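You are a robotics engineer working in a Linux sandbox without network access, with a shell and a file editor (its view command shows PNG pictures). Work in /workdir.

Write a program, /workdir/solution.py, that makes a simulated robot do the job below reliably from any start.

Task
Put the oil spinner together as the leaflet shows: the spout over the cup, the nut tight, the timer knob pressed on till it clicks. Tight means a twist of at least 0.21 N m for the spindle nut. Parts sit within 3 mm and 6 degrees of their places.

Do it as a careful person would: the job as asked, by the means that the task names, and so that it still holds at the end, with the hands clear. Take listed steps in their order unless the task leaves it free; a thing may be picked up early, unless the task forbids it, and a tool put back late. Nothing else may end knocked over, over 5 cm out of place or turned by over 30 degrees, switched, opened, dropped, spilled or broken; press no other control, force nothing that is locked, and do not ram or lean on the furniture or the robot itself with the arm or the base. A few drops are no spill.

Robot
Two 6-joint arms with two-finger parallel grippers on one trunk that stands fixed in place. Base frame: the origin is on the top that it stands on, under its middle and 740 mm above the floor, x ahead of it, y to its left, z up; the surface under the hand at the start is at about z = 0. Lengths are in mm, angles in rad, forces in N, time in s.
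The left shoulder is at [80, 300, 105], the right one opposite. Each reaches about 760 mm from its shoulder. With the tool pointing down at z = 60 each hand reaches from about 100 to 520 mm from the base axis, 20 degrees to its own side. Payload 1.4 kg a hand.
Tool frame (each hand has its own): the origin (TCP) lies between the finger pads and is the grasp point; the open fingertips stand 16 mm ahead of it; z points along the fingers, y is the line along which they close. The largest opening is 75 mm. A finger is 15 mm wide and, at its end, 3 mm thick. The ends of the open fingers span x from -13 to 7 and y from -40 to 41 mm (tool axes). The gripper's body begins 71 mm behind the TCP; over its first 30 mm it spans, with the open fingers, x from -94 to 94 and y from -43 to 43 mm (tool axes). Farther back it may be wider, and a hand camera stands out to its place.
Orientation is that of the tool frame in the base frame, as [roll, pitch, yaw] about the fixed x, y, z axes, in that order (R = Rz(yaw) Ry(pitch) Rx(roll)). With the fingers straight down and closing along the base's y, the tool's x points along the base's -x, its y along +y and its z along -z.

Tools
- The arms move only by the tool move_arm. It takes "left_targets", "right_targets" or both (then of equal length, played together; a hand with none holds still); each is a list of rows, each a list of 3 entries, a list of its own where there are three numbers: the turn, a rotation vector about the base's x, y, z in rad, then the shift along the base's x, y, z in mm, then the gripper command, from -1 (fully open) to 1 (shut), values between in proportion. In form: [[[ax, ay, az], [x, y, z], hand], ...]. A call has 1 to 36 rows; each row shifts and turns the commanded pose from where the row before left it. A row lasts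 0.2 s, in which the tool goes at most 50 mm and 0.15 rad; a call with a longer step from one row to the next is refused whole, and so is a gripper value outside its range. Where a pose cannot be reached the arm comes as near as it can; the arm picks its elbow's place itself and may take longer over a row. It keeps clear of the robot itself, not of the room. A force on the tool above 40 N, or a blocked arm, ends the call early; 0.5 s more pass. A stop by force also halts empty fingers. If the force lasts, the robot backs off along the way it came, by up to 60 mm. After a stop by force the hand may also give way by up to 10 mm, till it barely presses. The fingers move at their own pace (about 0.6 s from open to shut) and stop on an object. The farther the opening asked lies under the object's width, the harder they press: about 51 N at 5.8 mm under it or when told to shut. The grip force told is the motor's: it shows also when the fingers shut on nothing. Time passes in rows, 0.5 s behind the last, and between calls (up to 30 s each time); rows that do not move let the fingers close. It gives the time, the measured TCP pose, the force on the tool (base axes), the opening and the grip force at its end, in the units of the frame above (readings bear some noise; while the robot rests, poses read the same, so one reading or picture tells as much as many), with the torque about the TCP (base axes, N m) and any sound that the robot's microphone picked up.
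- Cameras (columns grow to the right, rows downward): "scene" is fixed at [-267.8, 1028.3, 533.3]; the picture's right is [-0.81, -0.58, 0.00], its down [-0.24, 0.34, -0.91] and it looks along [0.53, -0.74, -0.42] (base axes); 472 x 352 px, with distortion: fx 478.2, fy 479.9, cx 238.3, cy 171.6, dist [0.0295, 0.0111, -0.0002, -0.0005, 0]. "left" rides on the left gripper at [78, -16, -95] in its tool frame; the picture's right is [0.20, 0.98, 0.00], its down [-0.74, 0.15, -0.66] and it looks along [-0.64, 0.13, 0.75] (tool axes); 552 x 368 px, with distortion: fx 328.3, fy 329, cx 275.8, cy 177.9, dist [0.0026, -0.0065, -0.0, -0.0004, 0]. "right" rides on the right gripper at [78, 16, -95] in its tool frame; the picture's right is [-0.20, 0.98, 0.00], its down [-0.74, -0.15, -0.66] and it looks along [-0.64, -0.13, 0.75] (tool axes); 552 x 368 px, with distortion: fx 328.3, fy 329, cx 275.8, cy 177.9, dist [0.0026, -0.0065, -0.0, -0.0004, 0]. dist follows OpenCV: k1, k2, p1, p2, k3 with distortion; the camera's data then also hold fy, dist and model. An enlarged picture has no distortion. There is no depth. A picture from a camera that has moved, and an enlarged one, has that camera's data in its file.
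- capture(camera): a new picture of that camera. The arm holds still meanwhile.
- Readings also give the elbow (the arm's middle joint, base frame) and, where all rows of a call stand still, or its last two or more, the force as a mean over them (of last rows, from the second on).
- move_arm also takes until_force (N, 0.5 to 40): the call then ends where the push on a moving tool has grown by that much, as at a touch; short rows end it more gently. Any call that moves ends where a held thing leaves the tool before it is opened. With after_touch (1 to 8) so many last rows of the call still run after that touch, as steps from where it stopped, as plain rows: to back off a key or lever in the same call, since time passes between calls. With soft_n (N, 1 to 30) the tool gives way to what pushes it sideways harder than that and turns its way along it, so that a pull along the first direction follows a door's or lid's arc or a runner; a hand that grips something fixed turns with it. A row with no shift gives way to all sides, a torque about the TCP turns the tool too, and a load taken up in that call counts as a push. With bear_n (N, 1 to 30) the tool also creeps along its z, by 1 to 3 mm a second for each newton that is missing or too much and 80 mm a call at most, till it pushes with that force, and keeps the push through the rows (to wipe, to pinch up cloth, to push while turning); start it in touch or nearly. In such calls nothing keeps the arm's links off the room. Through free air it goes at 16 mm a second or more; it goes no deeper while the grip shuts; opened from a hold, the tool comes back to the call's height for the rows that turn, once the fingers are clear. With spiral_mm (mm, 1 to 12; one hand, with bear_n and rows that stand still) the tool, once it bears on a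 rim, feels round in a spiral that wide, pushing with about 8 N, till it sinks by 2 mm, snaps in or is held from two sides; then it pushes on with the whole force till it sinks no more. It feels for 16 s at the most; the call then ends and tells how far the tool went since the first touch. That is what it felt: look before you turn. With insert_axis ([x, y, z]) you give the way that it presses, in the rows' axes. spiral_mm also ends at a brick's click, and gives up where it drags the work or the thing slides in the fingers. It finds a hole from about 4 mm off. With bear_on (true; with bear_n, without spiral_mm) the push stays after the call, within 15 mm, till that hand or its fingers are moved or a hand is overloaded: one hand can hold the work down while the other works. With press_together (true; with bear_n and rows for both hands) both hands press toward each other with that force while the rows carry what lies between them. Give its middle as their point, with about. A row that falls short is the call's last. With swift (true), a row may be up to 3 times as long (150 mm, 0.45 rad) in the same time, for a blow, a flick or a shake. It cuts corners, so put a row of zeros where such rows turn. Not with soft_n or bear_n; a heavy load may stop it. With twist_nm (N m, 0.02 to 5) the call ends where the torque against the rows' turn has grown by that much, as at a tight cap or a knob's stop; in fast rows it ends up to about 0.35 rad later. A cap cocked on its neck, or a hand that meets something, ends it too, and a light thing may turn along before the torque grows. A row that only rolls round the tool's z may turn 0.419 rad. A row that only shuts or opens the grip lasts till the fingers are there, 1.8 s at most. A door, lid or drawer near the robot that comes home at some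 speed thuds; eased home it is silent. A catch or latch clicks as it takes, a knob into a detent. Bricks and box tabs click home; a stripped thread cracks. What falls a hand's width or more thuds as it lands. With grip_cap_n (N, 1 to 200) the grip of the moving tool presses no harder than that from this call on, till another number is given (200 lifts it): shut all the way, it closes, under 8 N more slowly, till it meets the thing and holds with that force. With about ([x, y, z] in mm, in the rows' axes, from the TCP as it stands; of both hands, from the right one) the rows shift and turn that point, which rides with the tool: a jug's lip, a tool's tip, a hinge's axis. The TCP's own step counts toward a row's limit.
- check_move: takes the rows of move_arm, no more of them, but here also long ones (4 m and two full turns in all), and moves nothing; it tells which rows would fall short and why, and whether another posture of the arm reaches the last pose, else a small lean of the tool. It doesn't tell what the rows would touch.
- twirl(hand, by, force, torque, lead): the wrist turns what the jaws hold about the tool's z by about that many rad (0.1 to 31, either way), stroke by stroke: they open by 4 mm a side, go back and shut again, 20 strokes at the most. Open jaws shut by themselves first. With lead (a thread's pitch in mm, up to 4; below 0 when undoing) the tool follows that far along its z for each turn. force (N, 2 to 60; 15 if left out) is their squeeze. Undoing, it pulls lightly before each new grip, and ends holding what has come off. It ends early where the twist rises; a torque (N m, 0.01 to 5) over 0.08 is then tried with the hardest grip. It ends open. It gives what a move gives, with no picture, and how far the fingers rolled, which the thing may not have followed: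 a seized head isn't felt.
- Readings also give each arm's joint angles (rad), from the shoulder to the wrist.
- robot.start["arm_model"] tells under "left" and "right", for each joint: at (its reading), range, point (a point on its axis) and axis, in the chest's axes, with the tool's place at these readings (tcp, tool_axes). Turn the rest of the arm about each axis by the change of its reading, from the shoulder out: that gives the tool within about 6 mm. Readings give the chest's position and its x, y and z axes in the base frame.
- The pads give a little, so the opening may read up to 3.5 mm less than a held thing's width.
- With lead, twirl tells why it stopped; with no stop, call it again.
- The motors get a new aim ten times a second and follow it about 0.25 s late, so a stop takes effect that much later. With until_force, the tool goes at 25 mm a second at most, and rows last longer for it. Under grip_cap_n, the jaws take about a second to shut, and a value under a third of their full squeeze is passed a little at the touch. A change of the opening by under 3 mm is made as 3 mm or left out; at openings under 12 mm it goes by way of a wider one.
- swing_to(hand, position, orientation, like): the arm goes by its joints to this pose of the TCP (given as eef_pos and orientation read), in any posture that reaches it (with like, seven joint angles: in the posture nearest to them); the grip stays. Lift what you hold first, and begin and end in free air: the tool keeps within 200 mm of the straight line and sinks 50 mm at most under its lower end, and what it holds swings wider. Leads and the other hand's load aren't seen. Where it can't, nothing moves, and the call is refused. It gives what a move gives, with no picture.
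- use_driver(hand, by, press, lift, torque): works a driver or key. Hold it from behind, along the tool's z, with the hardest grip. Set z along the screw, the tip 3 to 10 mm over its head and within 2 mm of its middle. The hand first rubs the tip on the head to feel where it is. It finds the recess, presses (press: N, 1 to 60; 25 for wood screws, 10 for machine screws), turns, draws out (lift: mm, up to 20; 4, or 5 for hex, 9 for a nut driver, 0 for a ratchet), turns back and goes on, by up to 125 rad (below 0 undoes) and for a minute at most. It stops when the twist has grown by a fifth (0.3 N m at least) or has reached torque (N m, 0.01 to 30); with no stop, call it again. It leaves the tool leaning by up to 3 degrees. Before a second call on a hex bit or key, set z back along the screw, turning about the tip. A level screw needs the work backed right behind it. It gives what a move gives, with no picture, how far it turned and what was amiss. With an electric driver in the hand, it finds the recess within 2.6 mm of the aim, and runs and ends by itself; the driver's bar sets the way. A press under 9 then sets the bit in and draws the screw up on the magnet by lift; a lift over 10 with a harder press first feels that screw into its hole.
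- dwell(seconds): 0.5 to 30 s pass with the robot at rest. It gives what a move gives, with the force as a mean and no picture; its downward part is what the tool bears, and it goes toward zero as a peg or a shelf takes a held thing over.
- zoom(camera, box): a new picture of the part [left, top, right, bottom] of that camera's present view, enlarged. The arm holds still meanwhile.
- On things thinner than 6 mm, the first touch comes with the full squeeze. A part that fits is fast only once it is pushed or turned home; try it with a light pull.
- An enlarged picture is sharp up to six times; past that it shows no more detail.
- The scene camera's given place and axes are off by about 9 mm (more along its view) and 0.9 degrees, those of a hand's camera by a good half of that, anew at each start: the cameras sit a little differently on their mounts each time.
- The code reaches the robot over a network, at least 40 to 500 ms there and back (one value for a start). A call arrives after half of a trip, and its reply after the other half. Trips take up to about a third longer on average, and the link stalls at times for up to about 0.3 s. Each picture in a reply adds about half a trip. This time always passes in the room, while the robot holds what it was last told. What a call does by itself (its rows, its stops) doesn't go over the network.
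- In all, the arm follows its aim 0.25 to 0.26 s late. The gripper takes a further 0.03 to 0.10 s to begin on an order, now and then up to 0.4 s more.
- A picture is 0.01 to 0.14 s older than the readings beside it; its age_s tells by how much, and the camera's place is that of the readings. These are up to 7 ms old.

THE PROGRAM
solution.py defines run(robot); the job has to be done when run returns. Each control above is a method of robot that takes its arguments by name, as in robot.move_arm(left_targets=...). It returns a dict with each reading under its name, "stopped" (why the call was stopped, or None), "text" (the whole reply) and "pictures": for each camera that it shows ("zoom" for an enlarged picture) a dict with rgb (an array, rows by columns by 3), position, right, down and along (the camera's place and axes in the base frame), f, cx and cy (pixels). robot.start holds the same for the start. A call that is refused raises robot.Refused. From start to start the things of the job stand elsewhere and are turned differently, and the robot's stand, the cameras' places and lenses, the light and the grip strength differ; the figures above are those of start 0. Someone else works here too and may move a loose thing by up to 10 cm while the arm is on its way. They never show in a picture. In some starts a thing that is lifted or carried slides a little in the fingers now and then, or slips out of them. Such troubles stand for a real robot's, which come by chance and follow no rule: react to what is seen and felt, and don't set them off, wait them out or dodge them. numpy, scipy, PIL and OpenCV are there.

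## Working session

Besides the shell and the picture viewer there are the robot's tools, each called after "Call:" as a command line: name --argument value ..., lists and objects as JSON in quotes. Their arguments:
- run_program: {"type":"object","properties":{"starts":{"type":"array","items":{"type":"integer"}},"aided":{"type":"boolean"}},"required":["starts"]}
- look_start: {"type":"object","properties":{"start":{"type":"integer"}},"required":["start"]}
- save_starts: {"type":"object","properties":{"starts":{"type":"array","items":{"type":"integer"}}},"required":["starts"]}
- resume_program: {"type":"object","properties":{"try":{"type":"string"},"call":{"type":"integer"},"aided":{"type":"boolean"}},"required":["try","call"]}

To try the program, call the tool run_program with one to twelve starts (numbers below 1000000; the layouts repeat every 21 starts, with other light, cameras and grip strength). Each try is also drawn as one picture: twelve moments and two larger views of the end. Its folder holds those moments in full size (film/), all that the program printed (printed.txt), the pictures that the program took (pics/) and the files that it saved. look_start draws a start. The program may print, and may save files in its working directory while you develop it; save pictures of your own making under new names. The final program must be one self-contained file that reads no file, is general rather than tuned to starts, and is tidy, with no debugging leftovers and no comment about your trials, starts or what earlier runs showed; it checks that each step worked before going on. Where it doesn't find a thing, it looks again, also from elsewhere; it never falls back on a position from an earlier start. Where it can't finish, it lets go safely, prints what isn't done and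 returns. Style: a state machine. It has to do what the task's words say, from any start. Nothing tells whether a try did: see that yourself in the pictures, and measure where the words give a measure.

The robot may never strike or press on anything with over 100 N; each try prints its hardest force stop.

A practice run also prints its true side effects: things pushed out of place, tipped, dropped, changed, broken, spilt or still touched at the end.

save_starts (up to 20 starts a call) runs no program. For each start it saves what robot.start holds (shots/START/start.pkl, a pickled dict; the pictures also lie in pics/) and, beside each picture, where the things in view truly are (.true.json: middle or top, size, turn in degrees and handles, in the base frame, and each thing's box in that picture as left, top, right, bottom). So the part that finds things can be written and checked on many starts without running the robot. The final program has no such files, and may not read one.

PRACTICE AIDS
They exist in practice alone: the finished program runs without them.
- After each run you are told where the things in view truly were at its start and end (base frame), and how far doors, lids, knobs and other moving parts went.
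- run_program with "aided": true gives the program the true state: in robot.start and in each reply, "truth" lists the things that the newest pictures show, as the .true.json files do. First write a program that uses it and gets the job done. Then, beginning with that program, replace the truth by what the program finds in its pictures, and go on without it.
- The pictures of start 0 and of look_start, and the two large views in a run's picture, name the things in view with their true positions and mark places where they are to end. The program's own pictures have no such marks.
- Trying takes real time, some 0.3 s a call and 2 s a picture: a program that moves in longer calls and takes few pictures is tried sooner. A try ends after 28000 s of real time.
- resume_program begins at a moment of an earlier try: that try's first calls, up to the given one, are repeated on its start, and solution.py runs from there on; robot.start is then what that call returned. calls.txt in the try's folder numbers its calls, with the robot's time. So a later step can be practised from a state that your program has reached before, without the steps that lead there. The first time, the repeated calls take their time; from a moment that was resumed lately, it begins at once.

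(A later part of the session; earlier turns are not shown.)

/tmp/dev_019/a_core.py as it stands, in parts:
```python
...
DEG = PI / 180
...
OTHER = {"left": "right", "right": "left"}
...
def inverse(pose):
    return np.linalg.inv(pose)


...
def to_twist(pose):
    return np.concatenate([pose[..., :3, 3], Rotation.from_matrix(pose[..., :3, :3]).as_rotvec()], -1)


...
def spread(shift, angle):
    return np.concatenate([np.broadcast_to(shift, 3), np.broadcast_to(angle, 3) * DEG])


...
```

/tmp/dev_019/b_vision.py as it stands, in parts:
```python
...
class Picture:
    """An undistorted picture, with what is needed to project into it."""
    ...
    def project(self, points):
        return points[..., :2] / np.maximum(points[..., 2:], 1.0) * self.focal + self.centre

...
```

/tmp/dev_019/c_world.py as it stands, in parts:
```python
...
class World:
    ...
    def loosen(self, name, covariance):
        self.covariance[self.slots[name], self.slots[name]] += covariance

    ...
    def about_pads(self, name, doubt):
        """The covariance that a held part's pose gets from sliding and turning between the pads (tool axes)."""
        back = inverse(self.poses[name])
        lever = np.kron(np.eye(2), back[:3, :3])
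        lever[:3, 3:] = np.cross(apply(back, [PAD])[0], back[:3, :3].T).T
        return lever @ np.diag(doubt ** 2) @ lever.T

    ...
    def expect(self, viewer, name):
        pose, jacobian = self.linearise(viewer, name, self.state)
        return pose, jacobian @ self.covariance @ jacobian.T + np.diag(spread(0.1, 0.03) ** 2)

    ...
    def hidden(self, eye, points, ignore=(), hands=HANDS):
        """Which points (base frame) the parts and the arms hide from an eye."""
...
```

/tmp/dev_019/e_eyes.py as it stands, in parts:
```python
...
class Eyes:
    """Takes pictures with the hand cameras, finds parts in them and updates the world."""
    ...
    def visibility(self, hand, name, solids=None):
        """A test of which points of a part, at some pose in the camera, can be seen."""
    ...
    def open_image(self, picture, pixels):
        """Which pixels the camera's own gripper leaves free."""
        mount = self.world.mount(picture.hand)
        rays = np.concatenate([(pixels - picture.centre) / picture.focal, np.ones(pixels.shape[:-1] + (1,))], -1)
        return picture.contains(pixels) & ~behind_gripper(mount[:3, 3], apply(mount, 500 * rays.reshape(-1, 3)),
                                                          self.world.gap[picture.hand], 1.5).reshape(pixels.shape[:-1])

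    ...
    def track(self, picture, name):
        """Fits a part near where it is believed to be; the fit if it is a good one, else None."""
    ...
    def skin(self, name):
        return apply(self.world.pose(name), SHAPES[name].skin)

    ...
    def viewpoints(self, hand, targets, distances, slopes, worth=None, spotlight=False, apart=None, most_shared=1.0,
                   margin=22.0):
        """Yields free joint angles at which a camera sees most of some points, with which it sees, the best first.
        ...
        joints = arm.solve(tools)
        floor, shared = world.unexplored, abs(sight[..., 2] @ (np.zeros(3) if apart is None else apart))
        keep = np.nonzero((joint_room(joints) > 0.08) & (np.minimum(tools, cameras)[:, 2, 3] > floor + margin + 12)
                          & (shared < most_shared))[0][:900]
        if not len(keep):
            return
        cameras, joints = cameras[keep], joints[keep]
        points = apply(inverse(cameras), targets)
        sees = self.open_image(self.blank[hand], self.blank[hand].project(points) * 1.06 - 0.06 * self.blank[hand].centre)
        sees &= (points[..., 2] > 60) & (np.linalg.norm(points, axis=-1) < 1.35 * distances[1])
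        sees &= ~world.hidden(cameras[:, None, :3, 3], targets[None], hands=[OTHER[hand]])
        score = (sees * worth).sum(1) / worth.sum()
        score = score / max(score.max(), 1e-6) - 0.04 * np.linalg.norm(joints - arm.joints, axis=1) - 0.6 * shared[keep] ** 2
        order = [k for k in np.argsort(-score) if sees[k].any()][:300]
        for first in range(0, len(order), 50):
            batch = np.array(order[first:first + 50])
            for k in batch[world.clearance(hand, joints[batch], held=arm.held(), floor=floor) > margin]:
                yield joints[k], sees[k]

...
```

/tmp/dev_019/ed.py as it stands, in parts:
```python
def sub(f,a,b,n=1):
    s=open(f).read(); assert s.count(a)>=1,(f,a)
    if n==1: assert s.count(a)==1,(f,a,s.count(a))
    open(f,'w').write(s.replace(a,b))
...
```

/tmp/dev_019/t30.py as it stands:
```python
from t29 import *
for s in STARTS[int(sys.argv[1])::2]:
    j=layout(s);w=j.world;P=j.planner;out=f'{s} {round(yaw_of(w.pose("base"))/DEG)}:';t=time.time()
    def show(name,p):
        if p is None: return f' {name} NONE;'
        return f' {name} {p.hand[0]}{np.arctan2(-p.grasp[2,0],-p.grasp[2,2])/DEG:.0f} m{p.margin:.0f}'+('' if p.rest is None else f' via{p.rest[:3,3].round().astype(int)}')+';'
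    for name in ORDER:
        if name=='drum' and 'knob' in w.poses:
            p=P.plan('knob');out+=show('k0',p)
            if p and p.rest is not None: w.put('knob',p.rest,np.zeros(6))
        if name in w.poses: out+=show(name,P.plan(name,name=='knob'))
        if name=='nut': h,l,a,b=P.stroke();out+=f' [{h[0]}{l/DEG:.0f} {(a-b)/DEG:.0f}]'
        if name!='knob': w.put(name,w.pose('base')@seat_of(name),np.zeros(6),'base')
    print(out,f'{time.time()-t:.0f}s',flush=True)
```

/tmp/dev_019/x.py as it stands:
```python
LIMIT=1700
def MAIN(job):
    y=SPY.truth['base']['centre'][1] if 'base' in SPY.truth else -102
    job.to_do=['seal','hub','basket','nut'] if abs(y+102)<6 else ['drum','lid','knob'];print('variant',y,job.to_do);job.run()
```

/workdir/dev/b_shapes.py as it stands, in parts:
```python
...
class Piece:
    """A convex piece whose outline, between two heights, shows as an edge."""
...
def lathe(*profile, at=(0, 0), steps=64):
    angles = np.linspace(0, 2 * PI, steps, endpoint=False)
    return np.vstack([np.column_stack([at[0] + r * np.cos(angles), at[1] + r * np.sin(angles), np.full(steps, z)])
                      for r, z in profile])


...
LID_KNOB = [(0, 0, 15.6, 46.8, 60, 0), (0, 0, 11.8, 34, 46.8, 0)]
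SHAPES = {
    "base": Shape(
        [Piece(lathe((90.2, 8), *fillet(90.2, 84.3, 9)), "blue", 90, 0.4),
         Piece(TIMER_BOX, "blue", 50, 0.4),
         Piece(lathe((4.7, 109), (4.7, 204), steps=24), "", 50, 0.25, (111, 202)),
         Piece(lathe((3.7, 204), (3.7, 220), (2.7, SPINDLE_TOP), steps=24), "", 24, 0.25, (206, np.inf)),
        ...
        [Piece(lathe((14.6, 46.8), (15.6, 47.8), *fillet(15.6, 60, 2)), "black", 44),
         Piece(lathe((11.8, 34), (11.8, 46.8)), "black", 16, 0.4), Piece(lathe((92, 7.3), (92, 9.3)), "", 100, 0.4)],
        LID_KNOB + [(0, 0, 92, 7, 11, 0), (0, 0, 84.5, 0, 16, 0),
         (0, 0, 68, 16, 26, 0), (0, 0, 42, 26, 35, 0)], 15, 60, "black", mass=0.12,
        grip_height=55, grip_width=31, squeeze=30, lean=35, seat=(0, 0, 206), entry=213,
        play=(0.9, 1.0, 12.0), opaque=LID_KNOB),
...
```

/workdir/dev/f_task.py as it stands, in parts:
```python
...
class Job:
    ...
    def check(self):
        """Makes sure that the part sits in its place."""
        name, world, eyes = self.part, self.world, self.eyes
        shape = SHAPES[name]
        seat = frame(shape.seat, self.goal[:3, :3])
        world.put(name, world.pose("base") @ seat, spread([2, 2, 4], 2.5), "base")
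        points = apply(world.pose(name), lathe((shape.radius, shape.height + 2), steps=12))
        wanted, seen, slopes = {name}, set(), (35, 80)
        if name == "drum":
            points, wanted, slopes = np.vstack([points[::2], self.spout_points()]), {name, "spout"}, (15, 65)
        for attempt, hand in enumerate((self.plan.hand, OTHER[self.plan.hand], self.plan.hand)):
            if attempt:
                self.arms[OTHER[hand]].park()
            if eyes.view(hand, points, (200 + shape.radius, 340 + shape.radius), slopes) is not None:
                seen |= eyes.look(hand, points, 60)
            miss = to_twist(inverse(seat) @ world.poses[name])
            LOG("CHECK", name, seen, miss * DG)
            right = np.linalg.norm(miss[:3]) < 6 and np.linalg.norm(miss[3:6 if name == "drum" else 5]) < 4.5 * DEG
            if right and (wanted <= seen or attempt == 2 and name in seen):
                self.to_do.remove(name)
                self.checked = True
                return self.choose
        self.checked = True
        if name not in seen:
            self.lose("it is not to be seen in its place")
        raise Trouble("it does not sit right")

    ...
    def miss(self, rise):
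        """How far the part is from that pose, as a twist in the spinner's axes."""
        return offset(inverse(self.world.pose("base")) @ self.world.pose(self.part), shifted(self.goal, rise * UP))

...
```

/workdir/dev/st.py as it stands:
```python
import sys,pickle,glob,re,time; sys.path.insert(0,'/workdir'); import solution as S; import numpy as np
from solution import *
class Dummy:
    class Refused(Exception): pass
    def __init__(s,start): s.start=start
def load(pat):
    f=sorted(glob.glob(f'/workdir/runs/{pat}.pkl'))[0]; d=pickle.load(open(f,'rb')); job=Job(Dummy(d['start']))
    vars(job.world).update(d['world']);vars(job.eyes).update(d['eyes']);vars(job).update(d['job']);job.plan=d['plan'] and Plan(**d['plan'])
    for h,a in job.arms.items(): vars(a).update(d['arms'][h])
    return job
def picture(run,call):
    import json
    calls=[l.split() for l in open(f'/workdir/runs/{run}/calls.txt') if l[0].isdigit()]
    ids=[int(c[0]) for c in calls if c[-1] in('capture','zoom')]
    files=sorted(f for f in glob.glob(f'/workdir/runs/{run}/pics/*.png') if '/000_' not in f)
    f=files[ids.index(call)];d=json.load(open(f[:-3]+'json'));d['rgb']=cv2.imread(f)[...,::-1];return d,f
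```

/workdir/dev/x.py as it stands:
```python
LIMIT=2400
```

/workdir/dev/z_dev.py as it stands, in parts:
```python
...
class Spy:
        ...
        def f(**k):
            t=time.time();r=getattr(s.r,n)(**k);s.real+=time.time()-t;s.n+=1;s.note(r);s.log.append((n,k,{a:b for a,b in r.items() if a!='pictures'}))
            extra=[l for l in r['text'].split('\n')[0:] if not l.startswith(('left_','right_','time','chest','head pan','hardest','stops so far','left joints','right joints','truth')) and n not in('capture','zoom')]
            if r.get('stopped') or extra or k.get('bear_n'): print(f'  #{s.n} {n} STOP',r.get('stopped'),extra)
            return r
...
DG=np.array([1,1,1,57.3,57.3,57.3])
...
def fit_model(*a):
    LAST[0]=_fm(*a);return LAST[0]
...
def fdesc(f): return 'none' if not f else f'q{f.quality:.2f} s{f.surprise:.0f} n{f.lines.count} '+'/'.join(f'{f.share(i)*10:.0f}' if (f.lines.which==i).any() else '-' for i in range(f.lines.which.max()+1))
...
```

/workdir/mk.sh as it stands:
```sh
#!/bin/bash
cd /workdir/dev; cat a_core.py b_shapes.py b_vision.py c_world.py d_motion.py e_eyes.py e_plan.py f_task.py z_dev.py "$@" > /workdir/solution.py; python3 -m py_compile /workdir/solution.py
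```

```bash
cd /workdir/dev; python3 - <<'E'
from ed import *
sub('b_shapes.py','''Piece(lathe((92, 7.3), (92, 9.3)), "", 100, 0.4)],
        LID_KNOB + [(0, 0, 92, 7, 11, 0), (0, 0, 84.5, 0, 16, 0),
         (0, 0, 68, 16, 26, 0), (0, 0, 42, 26, 35, 0)], 15, 60, "black", mass=0.12,
        grip_height=55, grip_width=31, squeeze=30, lean=35, seat=(0, 0, 206), entry=213,''','''Piece(lathe((92, 7.3), (92, 9.3)), "", 100, 0.4),
         Piece(lathe((86, 10), (45.5, 33.3)), "", 100, 0.4, (14, np.inf))],
        LID_KNOB + [(0, 0, 92, 7, 11, 0), (0, 0, 84.5, 0, 16, 0), (0, 0, 70, 16, 25, 0), (0, 0, 52, 25, 33.5, 0)],
        15, 60, "black", mass=0.12,
        grip_height=55, grip_width=31, squeeze=30, lean=35, seat=(0, 0, 205.5), entry=213,''')
sub('e_eyes.py','''        sees = self.open_image(self.blank[hand], self.blank[hand].project(points) * 1.06 - 0.06 * self.blank[hand].centre)
        sees &= (points[..., 2] > 60) & (np.linalg.norm(points, axis=-1) < 1.35 * distances[1])
        sees &= ~world.hidden(cameras[:, None, :3, 3], targets[None], hands=[OTHER[hand]])
''','''        pixels = self.blank[hand].project(points) * 1.06 - 0.06 * self.blank[hand].centre
        sees = (points[..., 2] > 60) & (np.linalg.norm(points, axis=-1) < 1.35 * distances[1])
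        for rows in (slice(first, first + 50) for first in range(0, len(keep), 50)):
            sees[rows] &= self.open_image(self.blank[hand], pixels[rows])
            sees[rows] &= ~world.hidden(cameras[rows, None, :3, 3], targets[None], hands=[OTHER[hand]])
''')
sub('f_task.py','''            right = np.linalg.norm(miss[:3]) < 6 and np.linalg.norm(miss[3:6 if name == "drum" else 5]) < 4.5 * DEG
''','''            right = (np.linalg.norm(miss[:2]) < 5 and -8 < miss[2] < 4
                     and np.linalg.norm(miss[3:6 if name == "drum" else 5]) < 4.5 * DEG)
''')
E
cd ..; ./mk.sh x.py; cd dev; cat > t38.py <<'E'
from st import *
import resource
for c in (92,94,96):
  for seed in range(3):
    j=load('019_start0/st0092*');w=j.world;j.eyes.rng=np.random.default_rng(seed);w.loosen('lid',w.about_pads('lid',spread(1.5,2.5)));b=w.poses['lid']
    S.JOB[0]=j;f=Eyes.track.__closure__[1].cell_contents if 0 else None
    d,_=picture('019_start0',c);g,cov=w.expect('right','lid');f=fit_model(Picture('right',d),g,cov*1.5,SHAPES['lid'].pieces,j.eyes.visibility('right','lid'),j.eyes.rng,.65)
    print(c,fdesc(f),to_twist(inverse(g)@f.pose)*DG)
t=time.time();next(j.eyes.viewpoints('left',j.eyes.skin('drum'),(200,400),(20,70)));print(time.time()-t,resource.getrusage(0).ru_maxrss//1024)
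E
OMP_NUM_THREADS=1 python3 t38.py; grep -h CHECK ../runs/01[6-9]*/log.txt | sed -E 's/\{.*\}//' | sort | awk '{printf "%s; ",$0} END{print ""}' | sed 's/CHECK //g; s/  */ /g' | cut -c1-3500
```

```text
92 q0.53 s4 n115 7/5/4/6 [4.  5.  1.2 1.1 0.5 1.2]
92 q0.50 s4 n117 7/5/3/6 [4.  5.  1.2 1.2 0.4 0.6]
92 q0.53 s4 n115 7/6/3/6 [4.1 5.1 1.2 1.1 0.5 0.7]
94 q0.48 s1 n117 8/4/3/6 [ 0.7  1.   0.2 -1.2  1.7  1. ]
94 q0.48 s1 n119 8/4/3/6 [ 0.2  0.5  0.  -1.1  1.7  0.9]
94 q0.49 s0 n124 8/4/3/6 [-1.8 -1.5 -0.6 -0.5  1.6 -0.4]
96 q0.54 s2 n117 8/6/2/7 [ 2.7  3.4  0.7  0.2  0.6 -0.1]
96 q0.54 s2 n118 8/5/3/7 [1.8 2.8 0.5 1.1 1.3 2.5]
96 q0.55 s3 n118 9/6/3/7 [3.3 4.  0.9 0.3 1.  0.5]
0.60453200340271 157
basket [-0.1 -1.2 -1.7 -1.1 0.8 -0.7]; basket [-0.8 -1.2 -1.9 -0.3 1.1 -0.1]; basket [-1.3 -1.1 -2.3 -0.1 0.8 0.3]; basket True [ 0.5 -1.9 -2.2 0.3 0.1 0.2]; basket True [ 1.2 -1. -3.5 0.2 0.6 0.1]; basket True [ 2.1 -0.4 -3.7 -0. 0. -0.1]; cup [ 1.2 -1.7 0.2 -0.4 0.1 0.5]; cup [-0.3 -0.3 0.5 -0.5 0.3 -0. ]; cup [-0.5 0.6 -0.3 -0.4 -0. -0. ]; cup [-2.2 -1.4 -0.4 0.1 0.2 0.1]; cup True [ 1. 0.1 -2.7 -1.1 0.1 -0.3]; cup True [ 1.1 -1.6 0.5 -0.4 0.4 0.2]; cup True [-0.2 1.2 0.4 0.1 0.4 0.3]; cup True [-0.2 -1.3 -2.5 0.4 0.2 -1.6]; drum [ 0. -0.2 -1.9 -0.1 -0.6 2.1]; drum [ 0.1 0.2 -2.9 0.2 -0.7 11.6]; drum [ 0.1 0.7 -2.9 0.3 -0.6 11.3]; drum [ 0.2 -0.9 -2. 0.3 -0.3 -0.9]; drum [-0.1 -0.2 -2.4 -0.1 -0.7 0.2]; drum [-0.2 0.2 -3.1 1.4 -1. 0. ]; drum [-0.2 0.6 -3.7 0.6 -0.8 11.1]; drum [-0.2 -0.5 -1.4 -0.5 -0.8 0.8]; drum [-0.4 0.1 -2.4 -0.1 -0.7 -0.3]; drum [-0.8 0.8 -2.5 -1. -0.3 -2. ]; drum [-1. 1.6 -4.3 1.1 -0.3 1.6]; drum [-1.1 -0.4 -3.4 0.9 -0.8 -1.2]; drum True [ 0. 0.8 -1.1 0.1 -0.4 0.1]; drum True [ 0.5 0.8 -1.8 -0. -1. 0.6]; drum True [-0.1 -0.3 -3.2 0.5 0.1 0.6]; drum True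 [-0.7 0.6 -2.9 -0. -0.3 0.1]; hub [ 0. 1.8 -4.2 -0.2 -0.4 0.4]; hub [ 0. -1.5 -2.7 0.5 -0.5 0.2]; hub [ 1.3 0.7 -2.5 -0.2 -0.2 -0.1]; hub True [ 0. 0.2 -1.9 -0.2 1. -0.2]; hub True [ 0.4 0.3 -1.7 -0.3 0.2 0.1]; hub True [ 1. 0.2 -2.5 0.2 0.1 -0.1]; hub True [-0.8 -0.5 -2.2 -0.4 -0.3 -0.1]; knob [ 0.4 1.1 3. -0. 0.3 -0.1]; knob [ 0.9 -1.2 1.1 1.1 0.4 -0.1]; knob [-0.2 1.7 0.8 -0.2 0.2 -0. ]; lid [ 2.1 -1.2 -2.2 -1. -0.8 0. ]; lid [-0. 1.1 -2.7 0.4 -1.8 -0.2]; lid [-0.3 -0.4 -3.3 0.9 -0.6 0.3]; lid [-0.4 0.1 -1.8 -0.3 -1.4 0.5]; lid [-1.2 1.4 -5.3 -0.3 -1. 0.2]; seal [ 0. -0.1 -0.4 -0.5 -0.9 0.3]; seal [ 0.4 -0.3 -0.9 -0.6 -0.4 -0.1]; seal [-0.1 0.1 -1. 0.9 0.3 -0. ]; seal True [ 0. -0.5 -0.3 0.3 -0.5 -0. ]; seal True [ 0.1 0.2 -0. 0.1 -0.6 -0.4]; seal True [-0.1 -1.5 0.7 1.4 -0.8 0.3]; seal True [-0.6 0.5 -2.4 0.8 -0.2 0.1]; 
```

```bash
cd /workdir/dev; sed -i 's/-8 < miss\[2\] < 4$/-8 < miss[2] < 5.5/' f_task.py; cd ..; ./mk.sh x.py; python3 dev/lint.py | tail -3; (cd dev; OMP_NUM_THREADS=1 timeout 250 python3 t30.py 0 > /tmp/p0 2>&1 & OMP_NUM_THREADS=1 timeout 250 python3 t30.py 1 > /tmp/p1 2>&1; wait; cat /tmp/p0 /tmp/p1)
```

```text
unused ['os']
0 4: cup l35 m22; k0 l-30 m9; drum l45 m22; seal l25 m11; hub l30 m12; basket l35 m9; nut l30 m14; [l50 114] lid r60 m21; knob l-30 m9; 5s
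2 -169: cup l10 m22; k0 l-30 m13; drum l50 m22; hub l30 m12; basket l35 m9; nut l40 m13; [l40 102] lid r55 m21; knob l-30 m13; 4s
5 -10: cup l35 m22; k0 l25 m8 via[489  29  60]; drum l45 m20 via[429 352   8]; seal l30 m11; hub l30 m12; basket l45 m9; nut l30 m14; [l60 126] lid r50 m21; knob r-40 m10; 8s
7 -163: cup l10 m22; k0 l-0 m8 via[116   1  60]; drum l45 m18 via[430 467   8]; hub l25 m12; basket r35 m9; nut r30 m14; [r55 126] lid r40 m21; knob r65 m10; 16s
10 13: cup r50 m13; k0 l-30 m10; drum l55 m14; seal r40 m10; hub r30 m12; basket r35 m9; nut r30 m14; [r50 114] lid r40 m21; knob l-35 m10; 5s
14 -4: cup l35 m22; k0 r-35 m8; drum l50 m13 via[438 167   8]; hub r30 m12; basket r35 m9; nut r30 m14; [r50 120] lid r40 m21; knob r-35 m8; 7s
17 159: cup l15 m19; k0 l-0 m8 via[122  49  60]; drum l45 m22; seal l30 m11; hub l30 m12; basket r35 m9; nut r30 m14; [l45 120] lid r40 m21; knob l60 m9; 17s
19 -96: cup l40 m19; k0 l-20 m8 via[309  46  60]; drum l45 m22; seal l25 m11; hub l25 m12; basket l35 m9; nut l30 m14; [l55 120] lid r60 m21; knob l-40 m10; 17s
1 -93: cup l10 m22; k0 l5 m8 via[350  53  60]; drum l45 m22; seal l25 m11; hub l25 m12; basket l35 m9; nut l35 m13; [l45 114] lid r60 m21; knob r-40 m10; 17s
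3 160: cup l25 m20 via[230  50   4]; k0 r-15 m8; drum l50 m21; seal l-0 m10 via[255  75   4]; hub r25 m12; basket r35 m9; nut NONE; [l65 126] lid r40 m21; knob r-15 m8; 18s
6 -92: cup l10 m22; k0 l10 m8 via[404  33  60]; drum l50 m17 via[465 562   8]; seal l-15 m10 via[255  75   4]; hub l30 m12; basket l35 m9; nut l35 m13; [l60 126] lid r60 m14; knob r-40 m10; 30s
8 -90: cup l40 m17; k0 l10 m8 via[385  42  60]; drum l45 m22; seal l25 m11; hub l-15 m11 via[230  75   4]; basket l35 m9; nut l30 m14; [l55 120] lid l55 m21; knob r-35 m10; 27s
13 -86: k0 l-10 m9 via[205 -25   4]; drum l55 m10; seal r30 m11; hub l-0 m11 via[205  50   4]; basket r35 m9; nut r30 m14; [r50 120] lid r40 m21; knob r-35 m10; 27s
15 0: cup l35 m22; k0 l-35 m8; drum l45 m20 via[465 405   8]; seal l30 m11; hub l25 m8; basket l35 m9; nut l50 m13; [l40 114] lid r55 m21; knob l-35 m8; 10s
18 172: k0 l-0 m12 via[230  75   4]; drum l50 m22; seal l35 m11; hub r30 m12; basket r35 m9; [r60 126] lid r40 m21; knob l-30 m13; 8s
```

Call:
run_program --starts '[3,5,14,15,2,6,7,13,18,19,17,8]' --aided true

```text
start 3: the program ran to its end; ended at 1262 s after 643 calls; force stops 0; side effects: none; picture: runs/020_start3/film.png
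truly, at the start (base frame, mm): spinner motor base middle [291.0, -102.0, 111.0], turned 160.0 degrees; steel drum middle [439.0, 193.0, 72.0], turned -87.0 degrees; perforated basket middle [218.0, -547.0, 43.0], turned -172.0 degrees; rubber seal middle [135.0, 212.0, 6.0], turned 142.0 degrees; brass hub middle [240.0, 158.0, 16.0], turned -121.0 degrees; oil cup middle [280.0, 314.0, 36.0], turned -172.0 degrees; clear lid middle [516.0, -547.0, 36.0], turned -179.0 degrees; spindle nut middle [127.0, -366.0, 12.0], turned 17.0 degrees; timer knob middle [89.0, 76.0, 11.0], turned -57.0 degrees; drum board middle [370.0, 200.0, 4.0], turned -90.0 degrees; basket board middle [363.0, -486.0, 4.0], turned -85.0 degrees; leaflet middle [645.0, -120.0, 133.0], turned -90.0 degrees; orange t-shirt middle [206.0, 468.0, 34.0], its own corners (two of the hem, then the upper outer ends) [[250.0, 454.0, 1.0], [194.0, 451.0, 2.0], [102.0, 446.0, 1.0], [254.0, 519.0, 1.0]], the middle of its top edge [169.0, 472.0, 55.0], 19% lying open; folded blue t-shirt middle [600.0, 505.0, 31.0], turned -89.0 degrees; folded blue t-shirt middle [610.0, 509.0, 10.0], turned -91.0 degrees
truly, at the end (base frame, mm): spinner motor base middle [291.0, -102.0, 111.0], turned 160.0 degrees; steel drum middle [303.0, -106.0, 149.0], turned 160.0 degrees; perforated basket middle [285.0, -100.0, 172.0], turned -74.0 degrees; oil cup middle [406.0, -145.0, 36.0], turned -93.0 degrees; clear lid middle [285.0, -101.0, 235.0], turned -116.0 degrees; spindle nut middle [285.0, -100.0, 219.0], turned 55.0 degrees; timer knob middle [174.0, -59.0, 71.0], turned 53.0 degrees; orange t-shirt middle [206.0, 468.0, 34.0], its own corners (two of the hem, then the upper outer ends) [[250.0, 454.0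, 1.0], [194.0, 451.0, 2.0], [102.0, 446.0, 1.0], [254.0, 519.0, 1.0]], the middle of its top edge [169.0, 472.0, 55.0], 19% lying open
real 1648s (robot 1420) cpu 123 calls 643 pics 193 rss 291
left to do [] {'cup': 1, 'nut': 1}

start 5: the program ran to its end; ended at 1073 s after 599 calls; force stops 0; side effects: none; picture: runs/020_start5/film.png
truly, at the start (base frame, mm): spinner motor base middle [355.0, 68.0, 111.0], turned -10.0 degrees; steel drum middle [430.0, 371.0, 72.0], turned -92.0 degrees; perforated basket middle [238.0, -295.0, 43.0], turned 69.0 degrees; rubber seal middle [288.0, 297.0, 14.0], turned -92.0 degrees; brass hub middle [189.0, 462.0, 15.0], turned 41.0 degrees; oil cup middle [274.0, 473.0, 36.0], turned -92.0 degrees; clear lid middle [486.0, -357.0, 36.0], turned 174.0 degrees; spindle nut middle [163.0, -143.0, 12.0], turned 35.0 degrees; timer knob middle [207.0, 382.0, 19.0], turned -164.0 degrees; basket board middle [370.0, -240.0, 4.0], turned -90.0 degrees; drum board middle [361.0, 385.0, 4.0], turned -92.0 degrees; leaflet middle [645.0, 80.0, 133.0], turned -90.0 degrees; orange t-shirt middle [206.0, 668.0, 34.0], its own corners (two of the hem, then the upper outer ends) [[250.0, 654.0, 1.0], [194.0, 651.0, 2.0], [102.0, 646.0, 1.0], [254.0, 719.0, 1.0]], the middle of its top edge [169.0, 672.0, 55.0], 19% lying open
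truly, at the end (base frame, mm): spinner motor base middle [355.0, 68.0, 111.0], turned -10.0 degrees; steel drum middle [343.0, 70.0, 149.0], turned -11.0 degrees; perforated basket middle [362.0, 67.0, 172.0], turned 134.0 degrees; brass hub middle [362.0, 67.0, 129.0], turned -2.0 degrees; oil cup middle [235.0, 90.0, 36.0], turned -126.0 degrees; clear lid middle [362.0, 67.0, 235.0], turned -128.0 degrees; spindle nut middle [362.0, 67.0, 219.0], turned 124.0 degrees; timer knob middle [478.0, 45.0, 71.0], turned 174.0 degrees; drum board middle [361.0, 385.0, 4.0], turned -92.0 degrees
real 1537s (robot 1380) cpu 75 calls 599 pics 174 rss 305
left to do [] {}

start 14: the program ran to its end; ended at 1171 s after 593 calls; force stops 0; side effects: none; picture: runs/020_start14/film.png
truly, at the start (base frame, mm): spinner motor base middle [337.0, -125.0, 111.0], turned -4.0 degrees; steel drum middle [438.0, 186.0, 72.0], turned -89.0 degrees; perforated basket middle [182.0, -421.0, 42.0], turned -179.0 degrees; brass hub middle [116.0, 142.0, 8.0], turned 125.0 degrees; oil cup middle [231.0, 276.0, 36.0], turned 78.0 degrees; clear lid middle [372.0, -387.0, 38.0], turned 92.0 degrees; spindle nut middle [110.0, -566.0, 12.0], turned -21.0 degrees; timer knob middle [299.0, 172.0, 19.0], turned 150.0 degrees; drum board middle [369.0, 196.0, 4.0], turned -90.0 degrees; basket board middle [370.0, -440.0, 4.0], turned -90.0 degrees; orange t-shirt middle [206.0, 468.0, 34.0], its own corners (two of the hem, then the upper outer ends) [[250.0, 454.0, 1.0], [194.0, 451.0, 2.0], [102.0, 446.0, 1.0], [254.0, 519.0, 1.0]], the middle of its top edge [169.0, 472.0, 55.0], 19% lying open; leaflet middle [645.0, -120.0, 133.0], turned -90.0 degrees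; folded blue t-shirt middle [600.0, 505.0, 31.0], turned -89.0 degrees; folded blue t-shirt middle [610.0, 509.0, 10.0], turned -91.0 degrees; white cloth middle [251.0, 679.0, 48.0], its own corners [[290.0, 675.0, 31.0], [333.0, 755.0, 31.0], [143.0, 695.0, 31.0], [211.0, 590.0, 31.0]], 30% lying open
truly, at the end (base frame, mm): spinner motor base middle [337.0, -125.0, 111.0], turned -4.0 degrees; steel drum middle [324.0, -124.0, 149.0], turned -4.0 degrees; perforated basket middle [344.0, -126.0, 172.0], turned -53.0 degrees; brass hub middle [343.0, -125.0, 129.0], turned 42.0 degrees; oil cup middle [215.0, -116.0, 36.0], turned 30.0 degrees; clear lid middle [345.0, -126.0, 235.0], turned 123.0 degrees; spindle nut middle [344.0, -125.0, 219.0], turned 74.0 degrees; timer knob middle [461.0, -134.0, 71.0], turned -99.0 degrees; orange t-shirt middle [206.0, 468.0, 34.0], its own corners (two of the hem, then the upper outer ends) [[250.0, 454.0, 1.0], [194.0, 451.0, 2.0], [102.0, 446.0, 1.0], [254.0, 519.0, 1.0]], the middle of its top edge [169.0, 472.0, 55.0], 19% lying open; basket board middle [370.0, -440.0, 4.0], turned -90.0 degrees
real 1572s (robot 1411) cpu 79 calls 593 pics 180 rss 290
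left to do [] {}

start 15: the program ran to its end; ended at 1457 s after 1104 calls; force stops 0; side effects: none; picture: runs/020_start15/film.png
truly, at the start (base frame, mm): spinner motor base middle [322.0, 124.0, 111.0], turned 0.0 degrees; steel drum middle [484.0, 403.0, 72.0], turned 175.0 degrees; perforated basket middle [205.0, -183.0, 43.0], turned 171.0 degrees; rubber seal middle [309.0, 280.0, 14.0], turned 83.0 degrees; brass hub middle [142.0, 451.0, 8.0], turned -151.0 degrees; oil cup middle [322.0, 508.0, 36.0], turned -94.0 degrees; clear lid middle [520.0, -335.0, 38.0], turned -167.0 degrees; spindle nut middle [195.0, -330.0, 20.0], turned 44.0 degrees; timer knob middle [224.0, 375.0, 19.0], turned 52.0 degrees; basket board middle [348.0, -277.0, 4.0], turned -94.0 degrees; orange t-shirt middle [206.0, 668.0, 34.0], its own corners (two of the hem, then the upper outer ends) [[250.0, 654.0, 1.0], [194.0, 651.0, 2.0], [102.0, 646.0, 1.0], [254.0, 719.0, 1.0]], the middle of its top edge [169.0, 672.0, 55.0], 19% lying open; drum board middle [370.0, 400.0, 4.0], turned -90.0 degrees; white cloth middle [251.0, 879.0, 48.0], its own corners [[290.0, 875.0, 31.0], [333.0, 955.0, 31.0], [143.0, 895.0, 31.0], [211.0, 790.0, 31.0]], 30% lying open; slatted board middle [190.0, 920.0, 15.0], turned -90.0 degrees; teal towel middle [96.0, 937.0, 51.0], its own corners [[46.0, 831.0, 46.0], [37.0, 909.0, 31.0], [82.0, 1061.0, 45.0], [203.0, 869.0, 34.0]], 27% lying open; folded blue t-shirt middle [600.0, 705.0, 31.0], turned -89.0 degrees
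truly, at the end (base frame, mm): spinner motor base middle [322.0, 123.0, 111.0], turned 1.0 degrees; steel drum middle [314.0, 122.0, 157.0], turned 6.0 degrees; perforated basket middle [329.0, 124.0, 177.0], turned -134.0 degrees; brass hub middle [329.0, 123.0, 134.0], turned 131.0 degrees; oil cup middle [200.0, 123.0, 36.0], turned -76.0 degrees; clear lid middle [333.0, 126.0, 246.0], turned -83.0 degrees; spindle nut middle [329.0, 124.0, 224.0], turned -86.0 degrees; timer knob middle [224.0, 375.0, 19.0], turned 52.0 degrees; drum board middle [370.0, 400.0, 4.0], turned -90.0 degrees; basket board middle [348.0, -277.0, 4.0], turned -94.0 degrees
real 2130s (robot 1891) cpu 154 calls 1104 pics 340 rss 315
left to do ['lid', 'knob'] {'basket': 6, 'lid': 9}

start 2: the program ran to its end; ended at 862 s after 464 calls; force stops 0; side effects: none; picture: runs/020_start2/film.png
truly, at the start (base frame, mm): spinner motor base middle [291.0, 181.0, 111.0], turned -169.0 degrees; steel drum middle [440.0, 489.0, 72.0], turned -90.0 degrees; perforated basket middle [233.0, -137.0, 43.0], turned 143.0 degrees; brass hub middle [254.0, 492.0, 16.0], turned 89.0 degrees; oil cup middle [239.0, 607.0, 36.0], turned -59.0 degrees; clear lid middle [492.0, -259.0, 38.0], turned -162.0 degrees; spindle nut middle [208.0, -273.0, 20.0], turned 0.0 degrees; timer knob middle [170.0, 481.0, 11.0], turned 89.0 degrees; basket board middle [373.0, -184.0, 4.0], turned -91.0 degrees; drum board middle [370.0, 500.0, 4.0], turned -90.0 degrees; leaflet middle [645.0, 180.0, 133.0], turned -90.0 degrees; bamboo cane middle [455.0, -224.0, -310.0], turned 0.0 degrees; bamboo cane middle [455.0, -190.0, -310.0], turned 0.0 degrees
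truly, at the end (base frame, mm): spinner motor base middle [291.0, 181.0, 111.0], turned -169.0 degrees; steel drum middle [304.0, 183.0, 149.0], turned -170.0 degrees; perforated basket middle [284.0, 180.0, 172.0], turned -172.0 degrees; oil cup middle [410.0, 205.0, 36.0], turned -81.0 degrees; clear lid middle [285.0, 180.0, 235.0], turned -87.0 degrees; spindle nut middle [284.0, 180.0, 222.0], turned -21.0 degrees; timer knob middle [168.0, 158.0, 71.0], turned -156.0 degrees
real 1051s (robot 912) cpu 75 calls 464 pics 151 rss 308
left to do [] {}

start 6: the program ran to its end; ended at 1144 s after 564 calls; force stops 4, the hardest at 49 N; side effects: none; picture: runs/020_start6/film.png
truly, at the start (base frame, mm): spinner motor base middle [394.0, 172.0, 111.0], turned -92.0 degrees; steel drum middle [459.0, 544.0, 72.0], turned 70.0 degrees; perforated basket middle [278.0, -90.0, 43.0], turned -90.0 degrees; rubber seal middle [144.0, 391.0, 6.0], turned 48.0 degrees; brass hub middle [295.0, 490.0, 16.0], turned -90.0 degrees; oil cup middle [263.0, 608.0, 36.0], turned 169.0 degrees; clear lid middle [535.0, -214.0, 36.0], turned 170.0 degrees; spindle nut middle [206.0, -253.0, 20.0], turned 17.0 degrees; timer knob middle [189.0, 480.0, 15.0], turned 62.0 degrees; orange t-shirt middle [206.0, 768.0, 34.0], its own corners (two of the hem, then the upper outer ends) [[250.0, 754.0, 1.0], [194.0, 751.0, 2.0], [102.0, 746.0, 1.0], [254.0, 819.0, 1.0]], the middle of its top edge [169.0, 772.0, 55.0], 19% lying open; basket board middle [370.0, -140.0, 4.0], turned -90.0 degrees; drum board middle [370.0, 500.0, 4.0], turned -90.0 degrees; white cloth middle [251.0, 979.0, 48.0], its own corners [[290.0, 975.0, 31.0], [333.0, 1055.0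, 31.0], [143.0, 995.0, 31.0], [211.0, 890.0, 31.0]], 30% lying open; slatted board middle [190.0, 1020.0, 15.0], turned -90.0 degrees
truly, at the end (base frame, mm): spinner motor base middle [415.0, 120.0, 115.0], turned -96.0 degrees; steel drum middle [417.0, 133.0, 153.0], turned -95.0 degrees; perforated basket middle [414.0, 115.0, 176.0], turned -55.0 degrees; brass hub middle [414.0, 114.0, 133.0], turned 170.0 degrees; oil cup middle [428.0, 239.0, 37.0], turned -154.0 degrees; clear lid middle [537.0, -215.0, 36.0], turned 170.0 degrees; spindle nut middle [415.0, 116.0, 225.0], turned 55.0 degrees
real 1514s (robot 1342) cpu 91 calls 564 pics 150 rss 264
left to do ['nut', 'lid', 'knob'] {'seal': 1, 'nut': 9}

start 7: the program ran to its end; ended at 1094 s after 639 calls; force stops 0; side effects: none; picture: runs/020_start7/film.png
truly, at the start (base frame, mm): spinner motor base middle [244.0, 56.0, 111.0], turned -163.0 degrees; steel drum middle [429.0, 448.0, 72.0], turned 86.0 degrees; perforated basket middle [218.0, -196.0, 43.0], turned -92.0 degrees; brass hub middle [218.0, 350.0, 16.0], turned -136.0 degrees; oil cup middle [244.0, 496.0, 36.0], turned -14.0 degrees; clear lid middle [464.0, -259.0, 38.0], turned -170.0 degrees; spindle nut middle [197.0, -346.0, 20.0], turned 63.0 degrees; timer knob middle [194.0, 425.0, 19.0], turned 117.0 degrees; basket board middle [341.0, -235.0, 4.0], turned -91.0 degrees; drum board middle [364.0, 418.0, 4.0], turned -89.0 degrees; leaflet middle [645.0, 80.0, 133.0], turned -90.0 degrees; orange t-shirt middle [206.0, 668.0, 34.0], its own corners (two of the hem, then the upper outer ends) [[250.0, 654.0, 1.0], [194.0, 651.0, 2.0], [102.0, 646.0, 1.0], [254.0, 719.0, 1.0]], the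 middle of its top edge [169.0, 672.0, 55.0], 19% lying open; jar middle [367.0, -142.0, -276.0], turned -96.0 degrees; jar middle [455.0, -142.0, -276.0], turned -87.0 degrees; bamboo cane middle [455.0, -290.0, -310.0], turned 0.0 degrees; bamboo cane middle [455.0, -324.0, -310.0], turned 0.0 degrees
truly, at the end (base frame, mm): spinner motor base middle [244.0, 56.0, 111.0], turned -163.0 degrees; steel drum middle [257.0, 60.0, 149.0], turned -163.0 degrees; perforated basket middle [238.0, 55.0, 172.0], turned -96.0 degrees; brass hub middle [238.0, 55.0, 129.0], turned 90.0 degrees; oil cup middle [361.0, 92.0, 36.0], turned -128.0 degrees; clear lid middle [239.0, 56.0, 235.0], turned -113.0 degrees; spindle nut middle [238.0, 55.0, 219.0], turned -166.0 degrees; timer knob middle [126.0, 11.0, 77.0], turned 31.0 degrees; drum board middle [364.0, 418.0, 4.0], turned -89.0 degrees
real 1707s (robot 1521) cpu 96 calls 639 pics 199 rss 290
left to do ['knob'] {'cup': 1, 'knob': 9}

start 13: the program ran to its end; ended at 1873 s after 902 calls; force stops 0; side effects: os knob is still touched; picture: runs/020_start13/film.png
truly, at the start (base frame, mm): spinner motor base middle [357.0, -27.0, 111.0], turned -86.0 degrees; steel drum middle [429.0, 349.0, 72.0], turned 92.0 degrees; perforated basket middle [236.0, -336.0, 43.0], turned -82.0 degrees; rubber seal middle [233.0, 195.0, 14.0], turned -124.0 degrees; brass hub middle [126.0, 200.0, 8.0], turned 71.0 degrees; clear lid middle [486.0, -426.0, 37.0], turned -32.0 degrees; spindle nut middle [200.0, -459.0, 20.0], turned -117.0 degrees; timer knob middle [281.0, 357.0, 19.0], turned 114.0 degrees; drum board middle [362.0, 306.0, 4.0], turned -89.0 degrees; basket board middle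 [335.0, -372.0, 4.0], turned -82.0 degrees; orange t-shirt middle [206.0, 568.0, 34.0], its own corners (two of the hem, then the upper outer ends) [[250.0, 554.0, 1.0], [194.0, 551.0, 2.0], [102.0, 546.0, 1.0], [254.0, 619.0, 1.0]], the middle of its top edge [169.0, 572.0, 55.0], 19% lying open; leaflet middle [645.0, -20.0, 133.0], turned -90.0 degrees; folded blue t-shirt middle [600.0, 605.0, 31.0], turned -89.0 degrees; folded blue t-shirt middle [610.0, 609.0, 10.0], turned -91.0 degrees
truly, at the end (base frame, mm): spinner motor base middle [392.0, -32.0, 111.0], turned -99.0 degrees; steel drum middle [372.0, -33.0, 149.0], turned -19.0 degrees; perforated basket middle [390.0, -39.0, 172.0], turned 27.0 degrees; brass hub middle [391.0, -39.0, 129.0], turned 166.0 degrees; oil cup middle [411.0, 88.0, 36.0], turned 174.0 degrees; clear lid middle [390.0, -38.0, 235.0], turned 5.0 degrees; spindle nut middle [390.0, -39.0, 219.0], turned 104.0 degrees; timer knob middle [241.0, -17.0, 315.0], turned -167.0 degrees; orange t-shirt middle [206.0, 569.0, 34.0], its own corners (two of the hem, then the upper outer ends) [[250.0, 554.0, 1.0], [194.0, 551.0, 2.0], [102.0, 546.0, 1.0], [254.0, 619.0, 1.0]], the middle of its top edge [169.0, 572.0, 55.0], 19% lying open; drum board middle [359.0, 347.0, 4.0], turned -96.0 degrees
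           ~~~~~~~~~~~~^^
    nap()
    ~~~^^
       ~~~~~~~~~~~~~^^^^^^^^^^^^^^^^^^^^
  File "solution.py", line 2404, in _alarm
    def _alarm(*a): raise Watchdog()
                    ^^^^^^^^^^^^^^^^
<run_path>.Watchdog
real 2400s (robot 1988) cpu 272 calls 901 pics 256 rss 303
left to do ['knob'] {'hub': 5, 'lid': 1, 'knob': 1}

start 18: the program ran to its end; ended at 1116 s after 669 calls; force stops 0; side effects: none; picture: runs/020_start18/film.png
truly, at the start (base frame, mm): spinner motor base middle [337.0, -43.0, 111.0], turned 172.0 degrees; steel drum middle [440.0, 289.0, 72.0], turned -90.0 degrees; perforated basket middle [262.0, -272.0, 43.0], turned -99.0 degrees; rubber seal middle [205.0, 309.0, 14.0], turned -56.0 degrees; brass hub middle [205.0, 167.0, 15.0], turned 168.0 degrees; clear lid middle [435.0, -361.0, 38.0], turned -12.0 degrees; timer knob middle [135.0, 205.0, 11.0], turned 141.0 degrees; basket board middle [345.0, -335.0, 4.0], turned -99.0 degrees; drum board middle [370.0, 300.0, 4.0], turned -90.0 degrees; leaflet middle [645.0, -20.0, 133.0], turned -90.0 degrees; orange t-shirt middle [206.0, 568.0, 34.0], its own corners (two of the hem, then the upper outer ends) [[250.0, 554.0, 1.0], [194.0, 551.0, 2.0], [102.0, 546.0, 1.0], [254.0, 619.0, 1.0]], the middle of its top edge [169.0, 572.0, 55.0], 19% lying open; folded blue t-shirt middle [600.0, 605.0, 31.0], turned -89.0 degrees
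truly, at the end (base frame, mm): spinner motor base middle [337.0, -43.0, 111.0], turned 172.0 degrees; steel drum middle [350.0, -44.0, 149.0], turned 172.0 degrees; perforated basket middle [330.0, -42.0, 172.0], turned -20.0 degrees; clear lid middle [331.0, -39.0, 235.0], turned 45.0 degrees; spindle nut middle [330.0, -42.0, 222.0], turned -34.0 degrees; timer knob middle [214.0, -25.0, 71.0], turned -19.0 degrees; orange t-shirt middle [206.0, 568.0, 34.0], its own corners (two of the hem, then the upper outer ends) [[250.0, 554.0, 1.0], [194.0, 551.0, 2.0], [102.0, 546.0, 1.0], [254.0, 619.0, 1.0]], the middle of its top edge [169.0, 572.0, 55.0], 19% lying open; basket board middle [345.0, -335.0, 4.0], turned -99.0 degrees; drum board middle [370.0, 300.0, 4.0], turned -90.0 degrees
real 1418s (robot 1256) cpu 81 calls 669 pics 201 rss 290
left to do [] {'nut': 1}

start 19: the program ran to its end; ended at 1173 s after 570 calls; force stops 0; side effects: none; picture: runs/020_start19/film.png
truly, at the start (base frame, mm): spinner motor base middle [338.0, 182.0, 111.0], turned -96.0 degrees; steel drum middle [440.0, 489.0, 72.0], turned -90.0 degrees; perforated basket middle [195.0, -90.0, 43.0], turned -77.0 degrees; rubber seal middle [292.0, 390.0, 14.0], turned -2.0 degrees; brass hub middle [211.0, 500.0, 16.0], turned 127.0 degrees; oil cup middle [235.0, 628.0, 36.0], turned -176.0 degrees; clear lid middle [533.0, -218.0, 36.0], turned -23.0 degrees; spindle nut middle [205.0, -236.0, 20.0], turned -34.0 degrees; timer knob middle [301.0, 460.0, 19.0], turned 96.0 degrees; basket board middle [370.0, -140.0, 4.0], turned -90.0 degrees; drum board middle [370.0, 500.0, 4.0], turned -90.0 degrees; leaflet middle [645.0, 180.0, 133.0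], turned -90.0 degrees; bamboo cane middle [455.0, -292.0, -310.0], turned 0.0 degrees; bamboo cane middle [455.0, -258.0, -310.0], turned 0.0 degrees; bamboo cane middle [455.0, -224.0, -310.0], turned 0.0 degrees; top rail middle [455.0, -340.0, -316.0], turned 0.0 degrees
truly, at the end (base frame, mm): spinner motor base middle [338.0, 182.0, 111.0], turned -96.0 degrees; steel drum middle [339.0, 196.0, 149.0], turned -96.0 degrees; perforated basket middle [338.0, 176.0, 172.0], turned -5.0 degrees; clear lid middle [337.0, 176.0, 235.0], turned 24.0 degrees; spindle nut middle [337.0, 176.0, 219.0], turned 34.0 degrees; timer knob middle [332.0, 11.0, 15.0], turned 97.0 degrees
real 1537s (robot 1316) cpu 132 calls 570 pics 172 rss 314
left to do ['knob'] {'basket': 1, 'knob': 9}

start 17: the program ran to its end; ended at 1490 s after 869 calls; force stops 1, the hardest at 43 N; side effects: none; picture: runs/020_start17/film.png
truly, at the start (base frame, mm): spinner motor base middle [246.0, -15.0, 111.0], turned 159.0 degrees; steel drum middle [471.0, 299.0, 72.0], turned -175.0 degrees; perforated basket middle [232.0, -324.0, 43.0], turned -46.0 degrees; rubber seal middle [217.0, 289.0, 14.0], turned 62.0 degrees; brass hub middle [288.0, 289.0, 16.0], turned -92.0 degrees; oil cup middle [277.0, 385.0, 36.0], turned -92.0 degrees; clear lid middle [536.0, -364.0, 38.0], turned -81.0 degrees; spindle nut middle [205.0, -479.0, 20.0], turned -132.0 degrees; timer knob middle [212.0, 368.0, 19.0], turned 152.0 degrees; drum board middle [363.0, 296.0, 4.0], turned -92.0 degrees; basket board middle [360.0, -351.0, 4.0], turned -89.0 degrees; orange t-shirt middle [206.0, 568.0, 34.0], its own corners (two of the hem, then the upper outer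 ends) [[250.0, 554.0, 1.0], [194.0, 551.0, 2.0], [102.0, 546.0, 1.0], [254.0, 619.0, 1.0]], the middle of its top edge [169.0, 572.0, 55.0], 19% lying open; leaflet middle [645.0, -20.0, 133.0], turned -90.0 degrees; folded blue t-shirt middle [600.0, 605.0, 31.0], turned -89.0 degrees; folded blue t-shirt middle [610.0, 609.0, 10.0], turned -91.0 degrees
truly, at the end (base frame, mm): spinner motor base middle [244.0, -10.0, 111.0], turned 157.0 degrees; steel drum middle [221.0, -1.0, 149.0], turned -22.0 degrees; perforated basket middle [238.0, -8.0, 172.0], turned 76.0 degrees; oil cup middle [357.0, -59.0, 36.0], turned -178.0 degrees; clear lid middle [240.0, -9.0, 235.0], turned -2.0 degrees; spindle nut middle [238.0, -8.0, 219.0], turned 91.0 degrees; timer knob middle [199.0, 368.0, 19.0], turned 134.0 degrees; basket board middle [360.0, -351.0, 4.0], turned -89.0 degrees
real 2124s (robot 1856) cpu 158 calls 869 pics 264 rss 291
left to do ['knob'] {'cup': 1, 'drum': 2, 'knob': 9}

start 8: the program ran to its end; ended at 1348 s after 759 calls; force stops 0; side effects: none; picture: runs/020_start8/film.png
truly, at the start (base frame, mm): spinner motor base middle [370.0, 180.0, 111.0], turned -90.0 degrees; steel drum middle [437.0, 496.0, 72.0], turned -89.0 degrees; perforated basket middle [195.0, -94.0, 43.0], turned -5.0 degrees; rubber seal middle [213.0, 376.0, 14.0], turned -179.0 degrees; brass hub middle [98.0, 444.0, 8.0], turned 110.0 degrees; oil cup middle [217.0, 600.0, 36.0], turned -136.0 degrees; clear lid middle [489.0, -181.0, 38.0], turned 177.0 degrees; spindle nut middle [193.0, -219.0, 20.0], turned 117.0 degrees; timer knob middle [217.0, 487.0, 19.0], turned 134.0 degrees; basket board middle [325.0, -166.0,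 4.0], turned -91.0 degrees; drum board middle [367.0, 506.0, 4.0], turned -89.0 degrees; leaflet middle [645.0, 180.0, 133.0], turned -90.0 degrees
truly, at the end (base frame, mm): spinner motor base middle [370.0, 181.0, 111.0], turned -90.0 degrees; steel drum middle [370.0, 193.0, 149.0], turned -91.0 degrees; perforated basket middle [370.0, 174.0, 172.0], turned 77.0 degrees; oil cup middle [370.0, 303.0, 36.0], turned 88.0 degrees; clear lid middle [371.0, 174.0, 235.0], turned 173.0 degrees; spindle nut middle [370.0, 174.0, 219.0], turned -148.0 degrees; timer knob middle [370.0, 56.0, 71.0], turned -129.0 degrees; drum board middle [367.0, 506.0, 4.0], turned -89.0 degrees
real 1803s (robot 1564) cpu 137 calls 759 pics 274 rss 260
left to do [] {'seal': 1, 'hub': 3, 'knob': 1}
```

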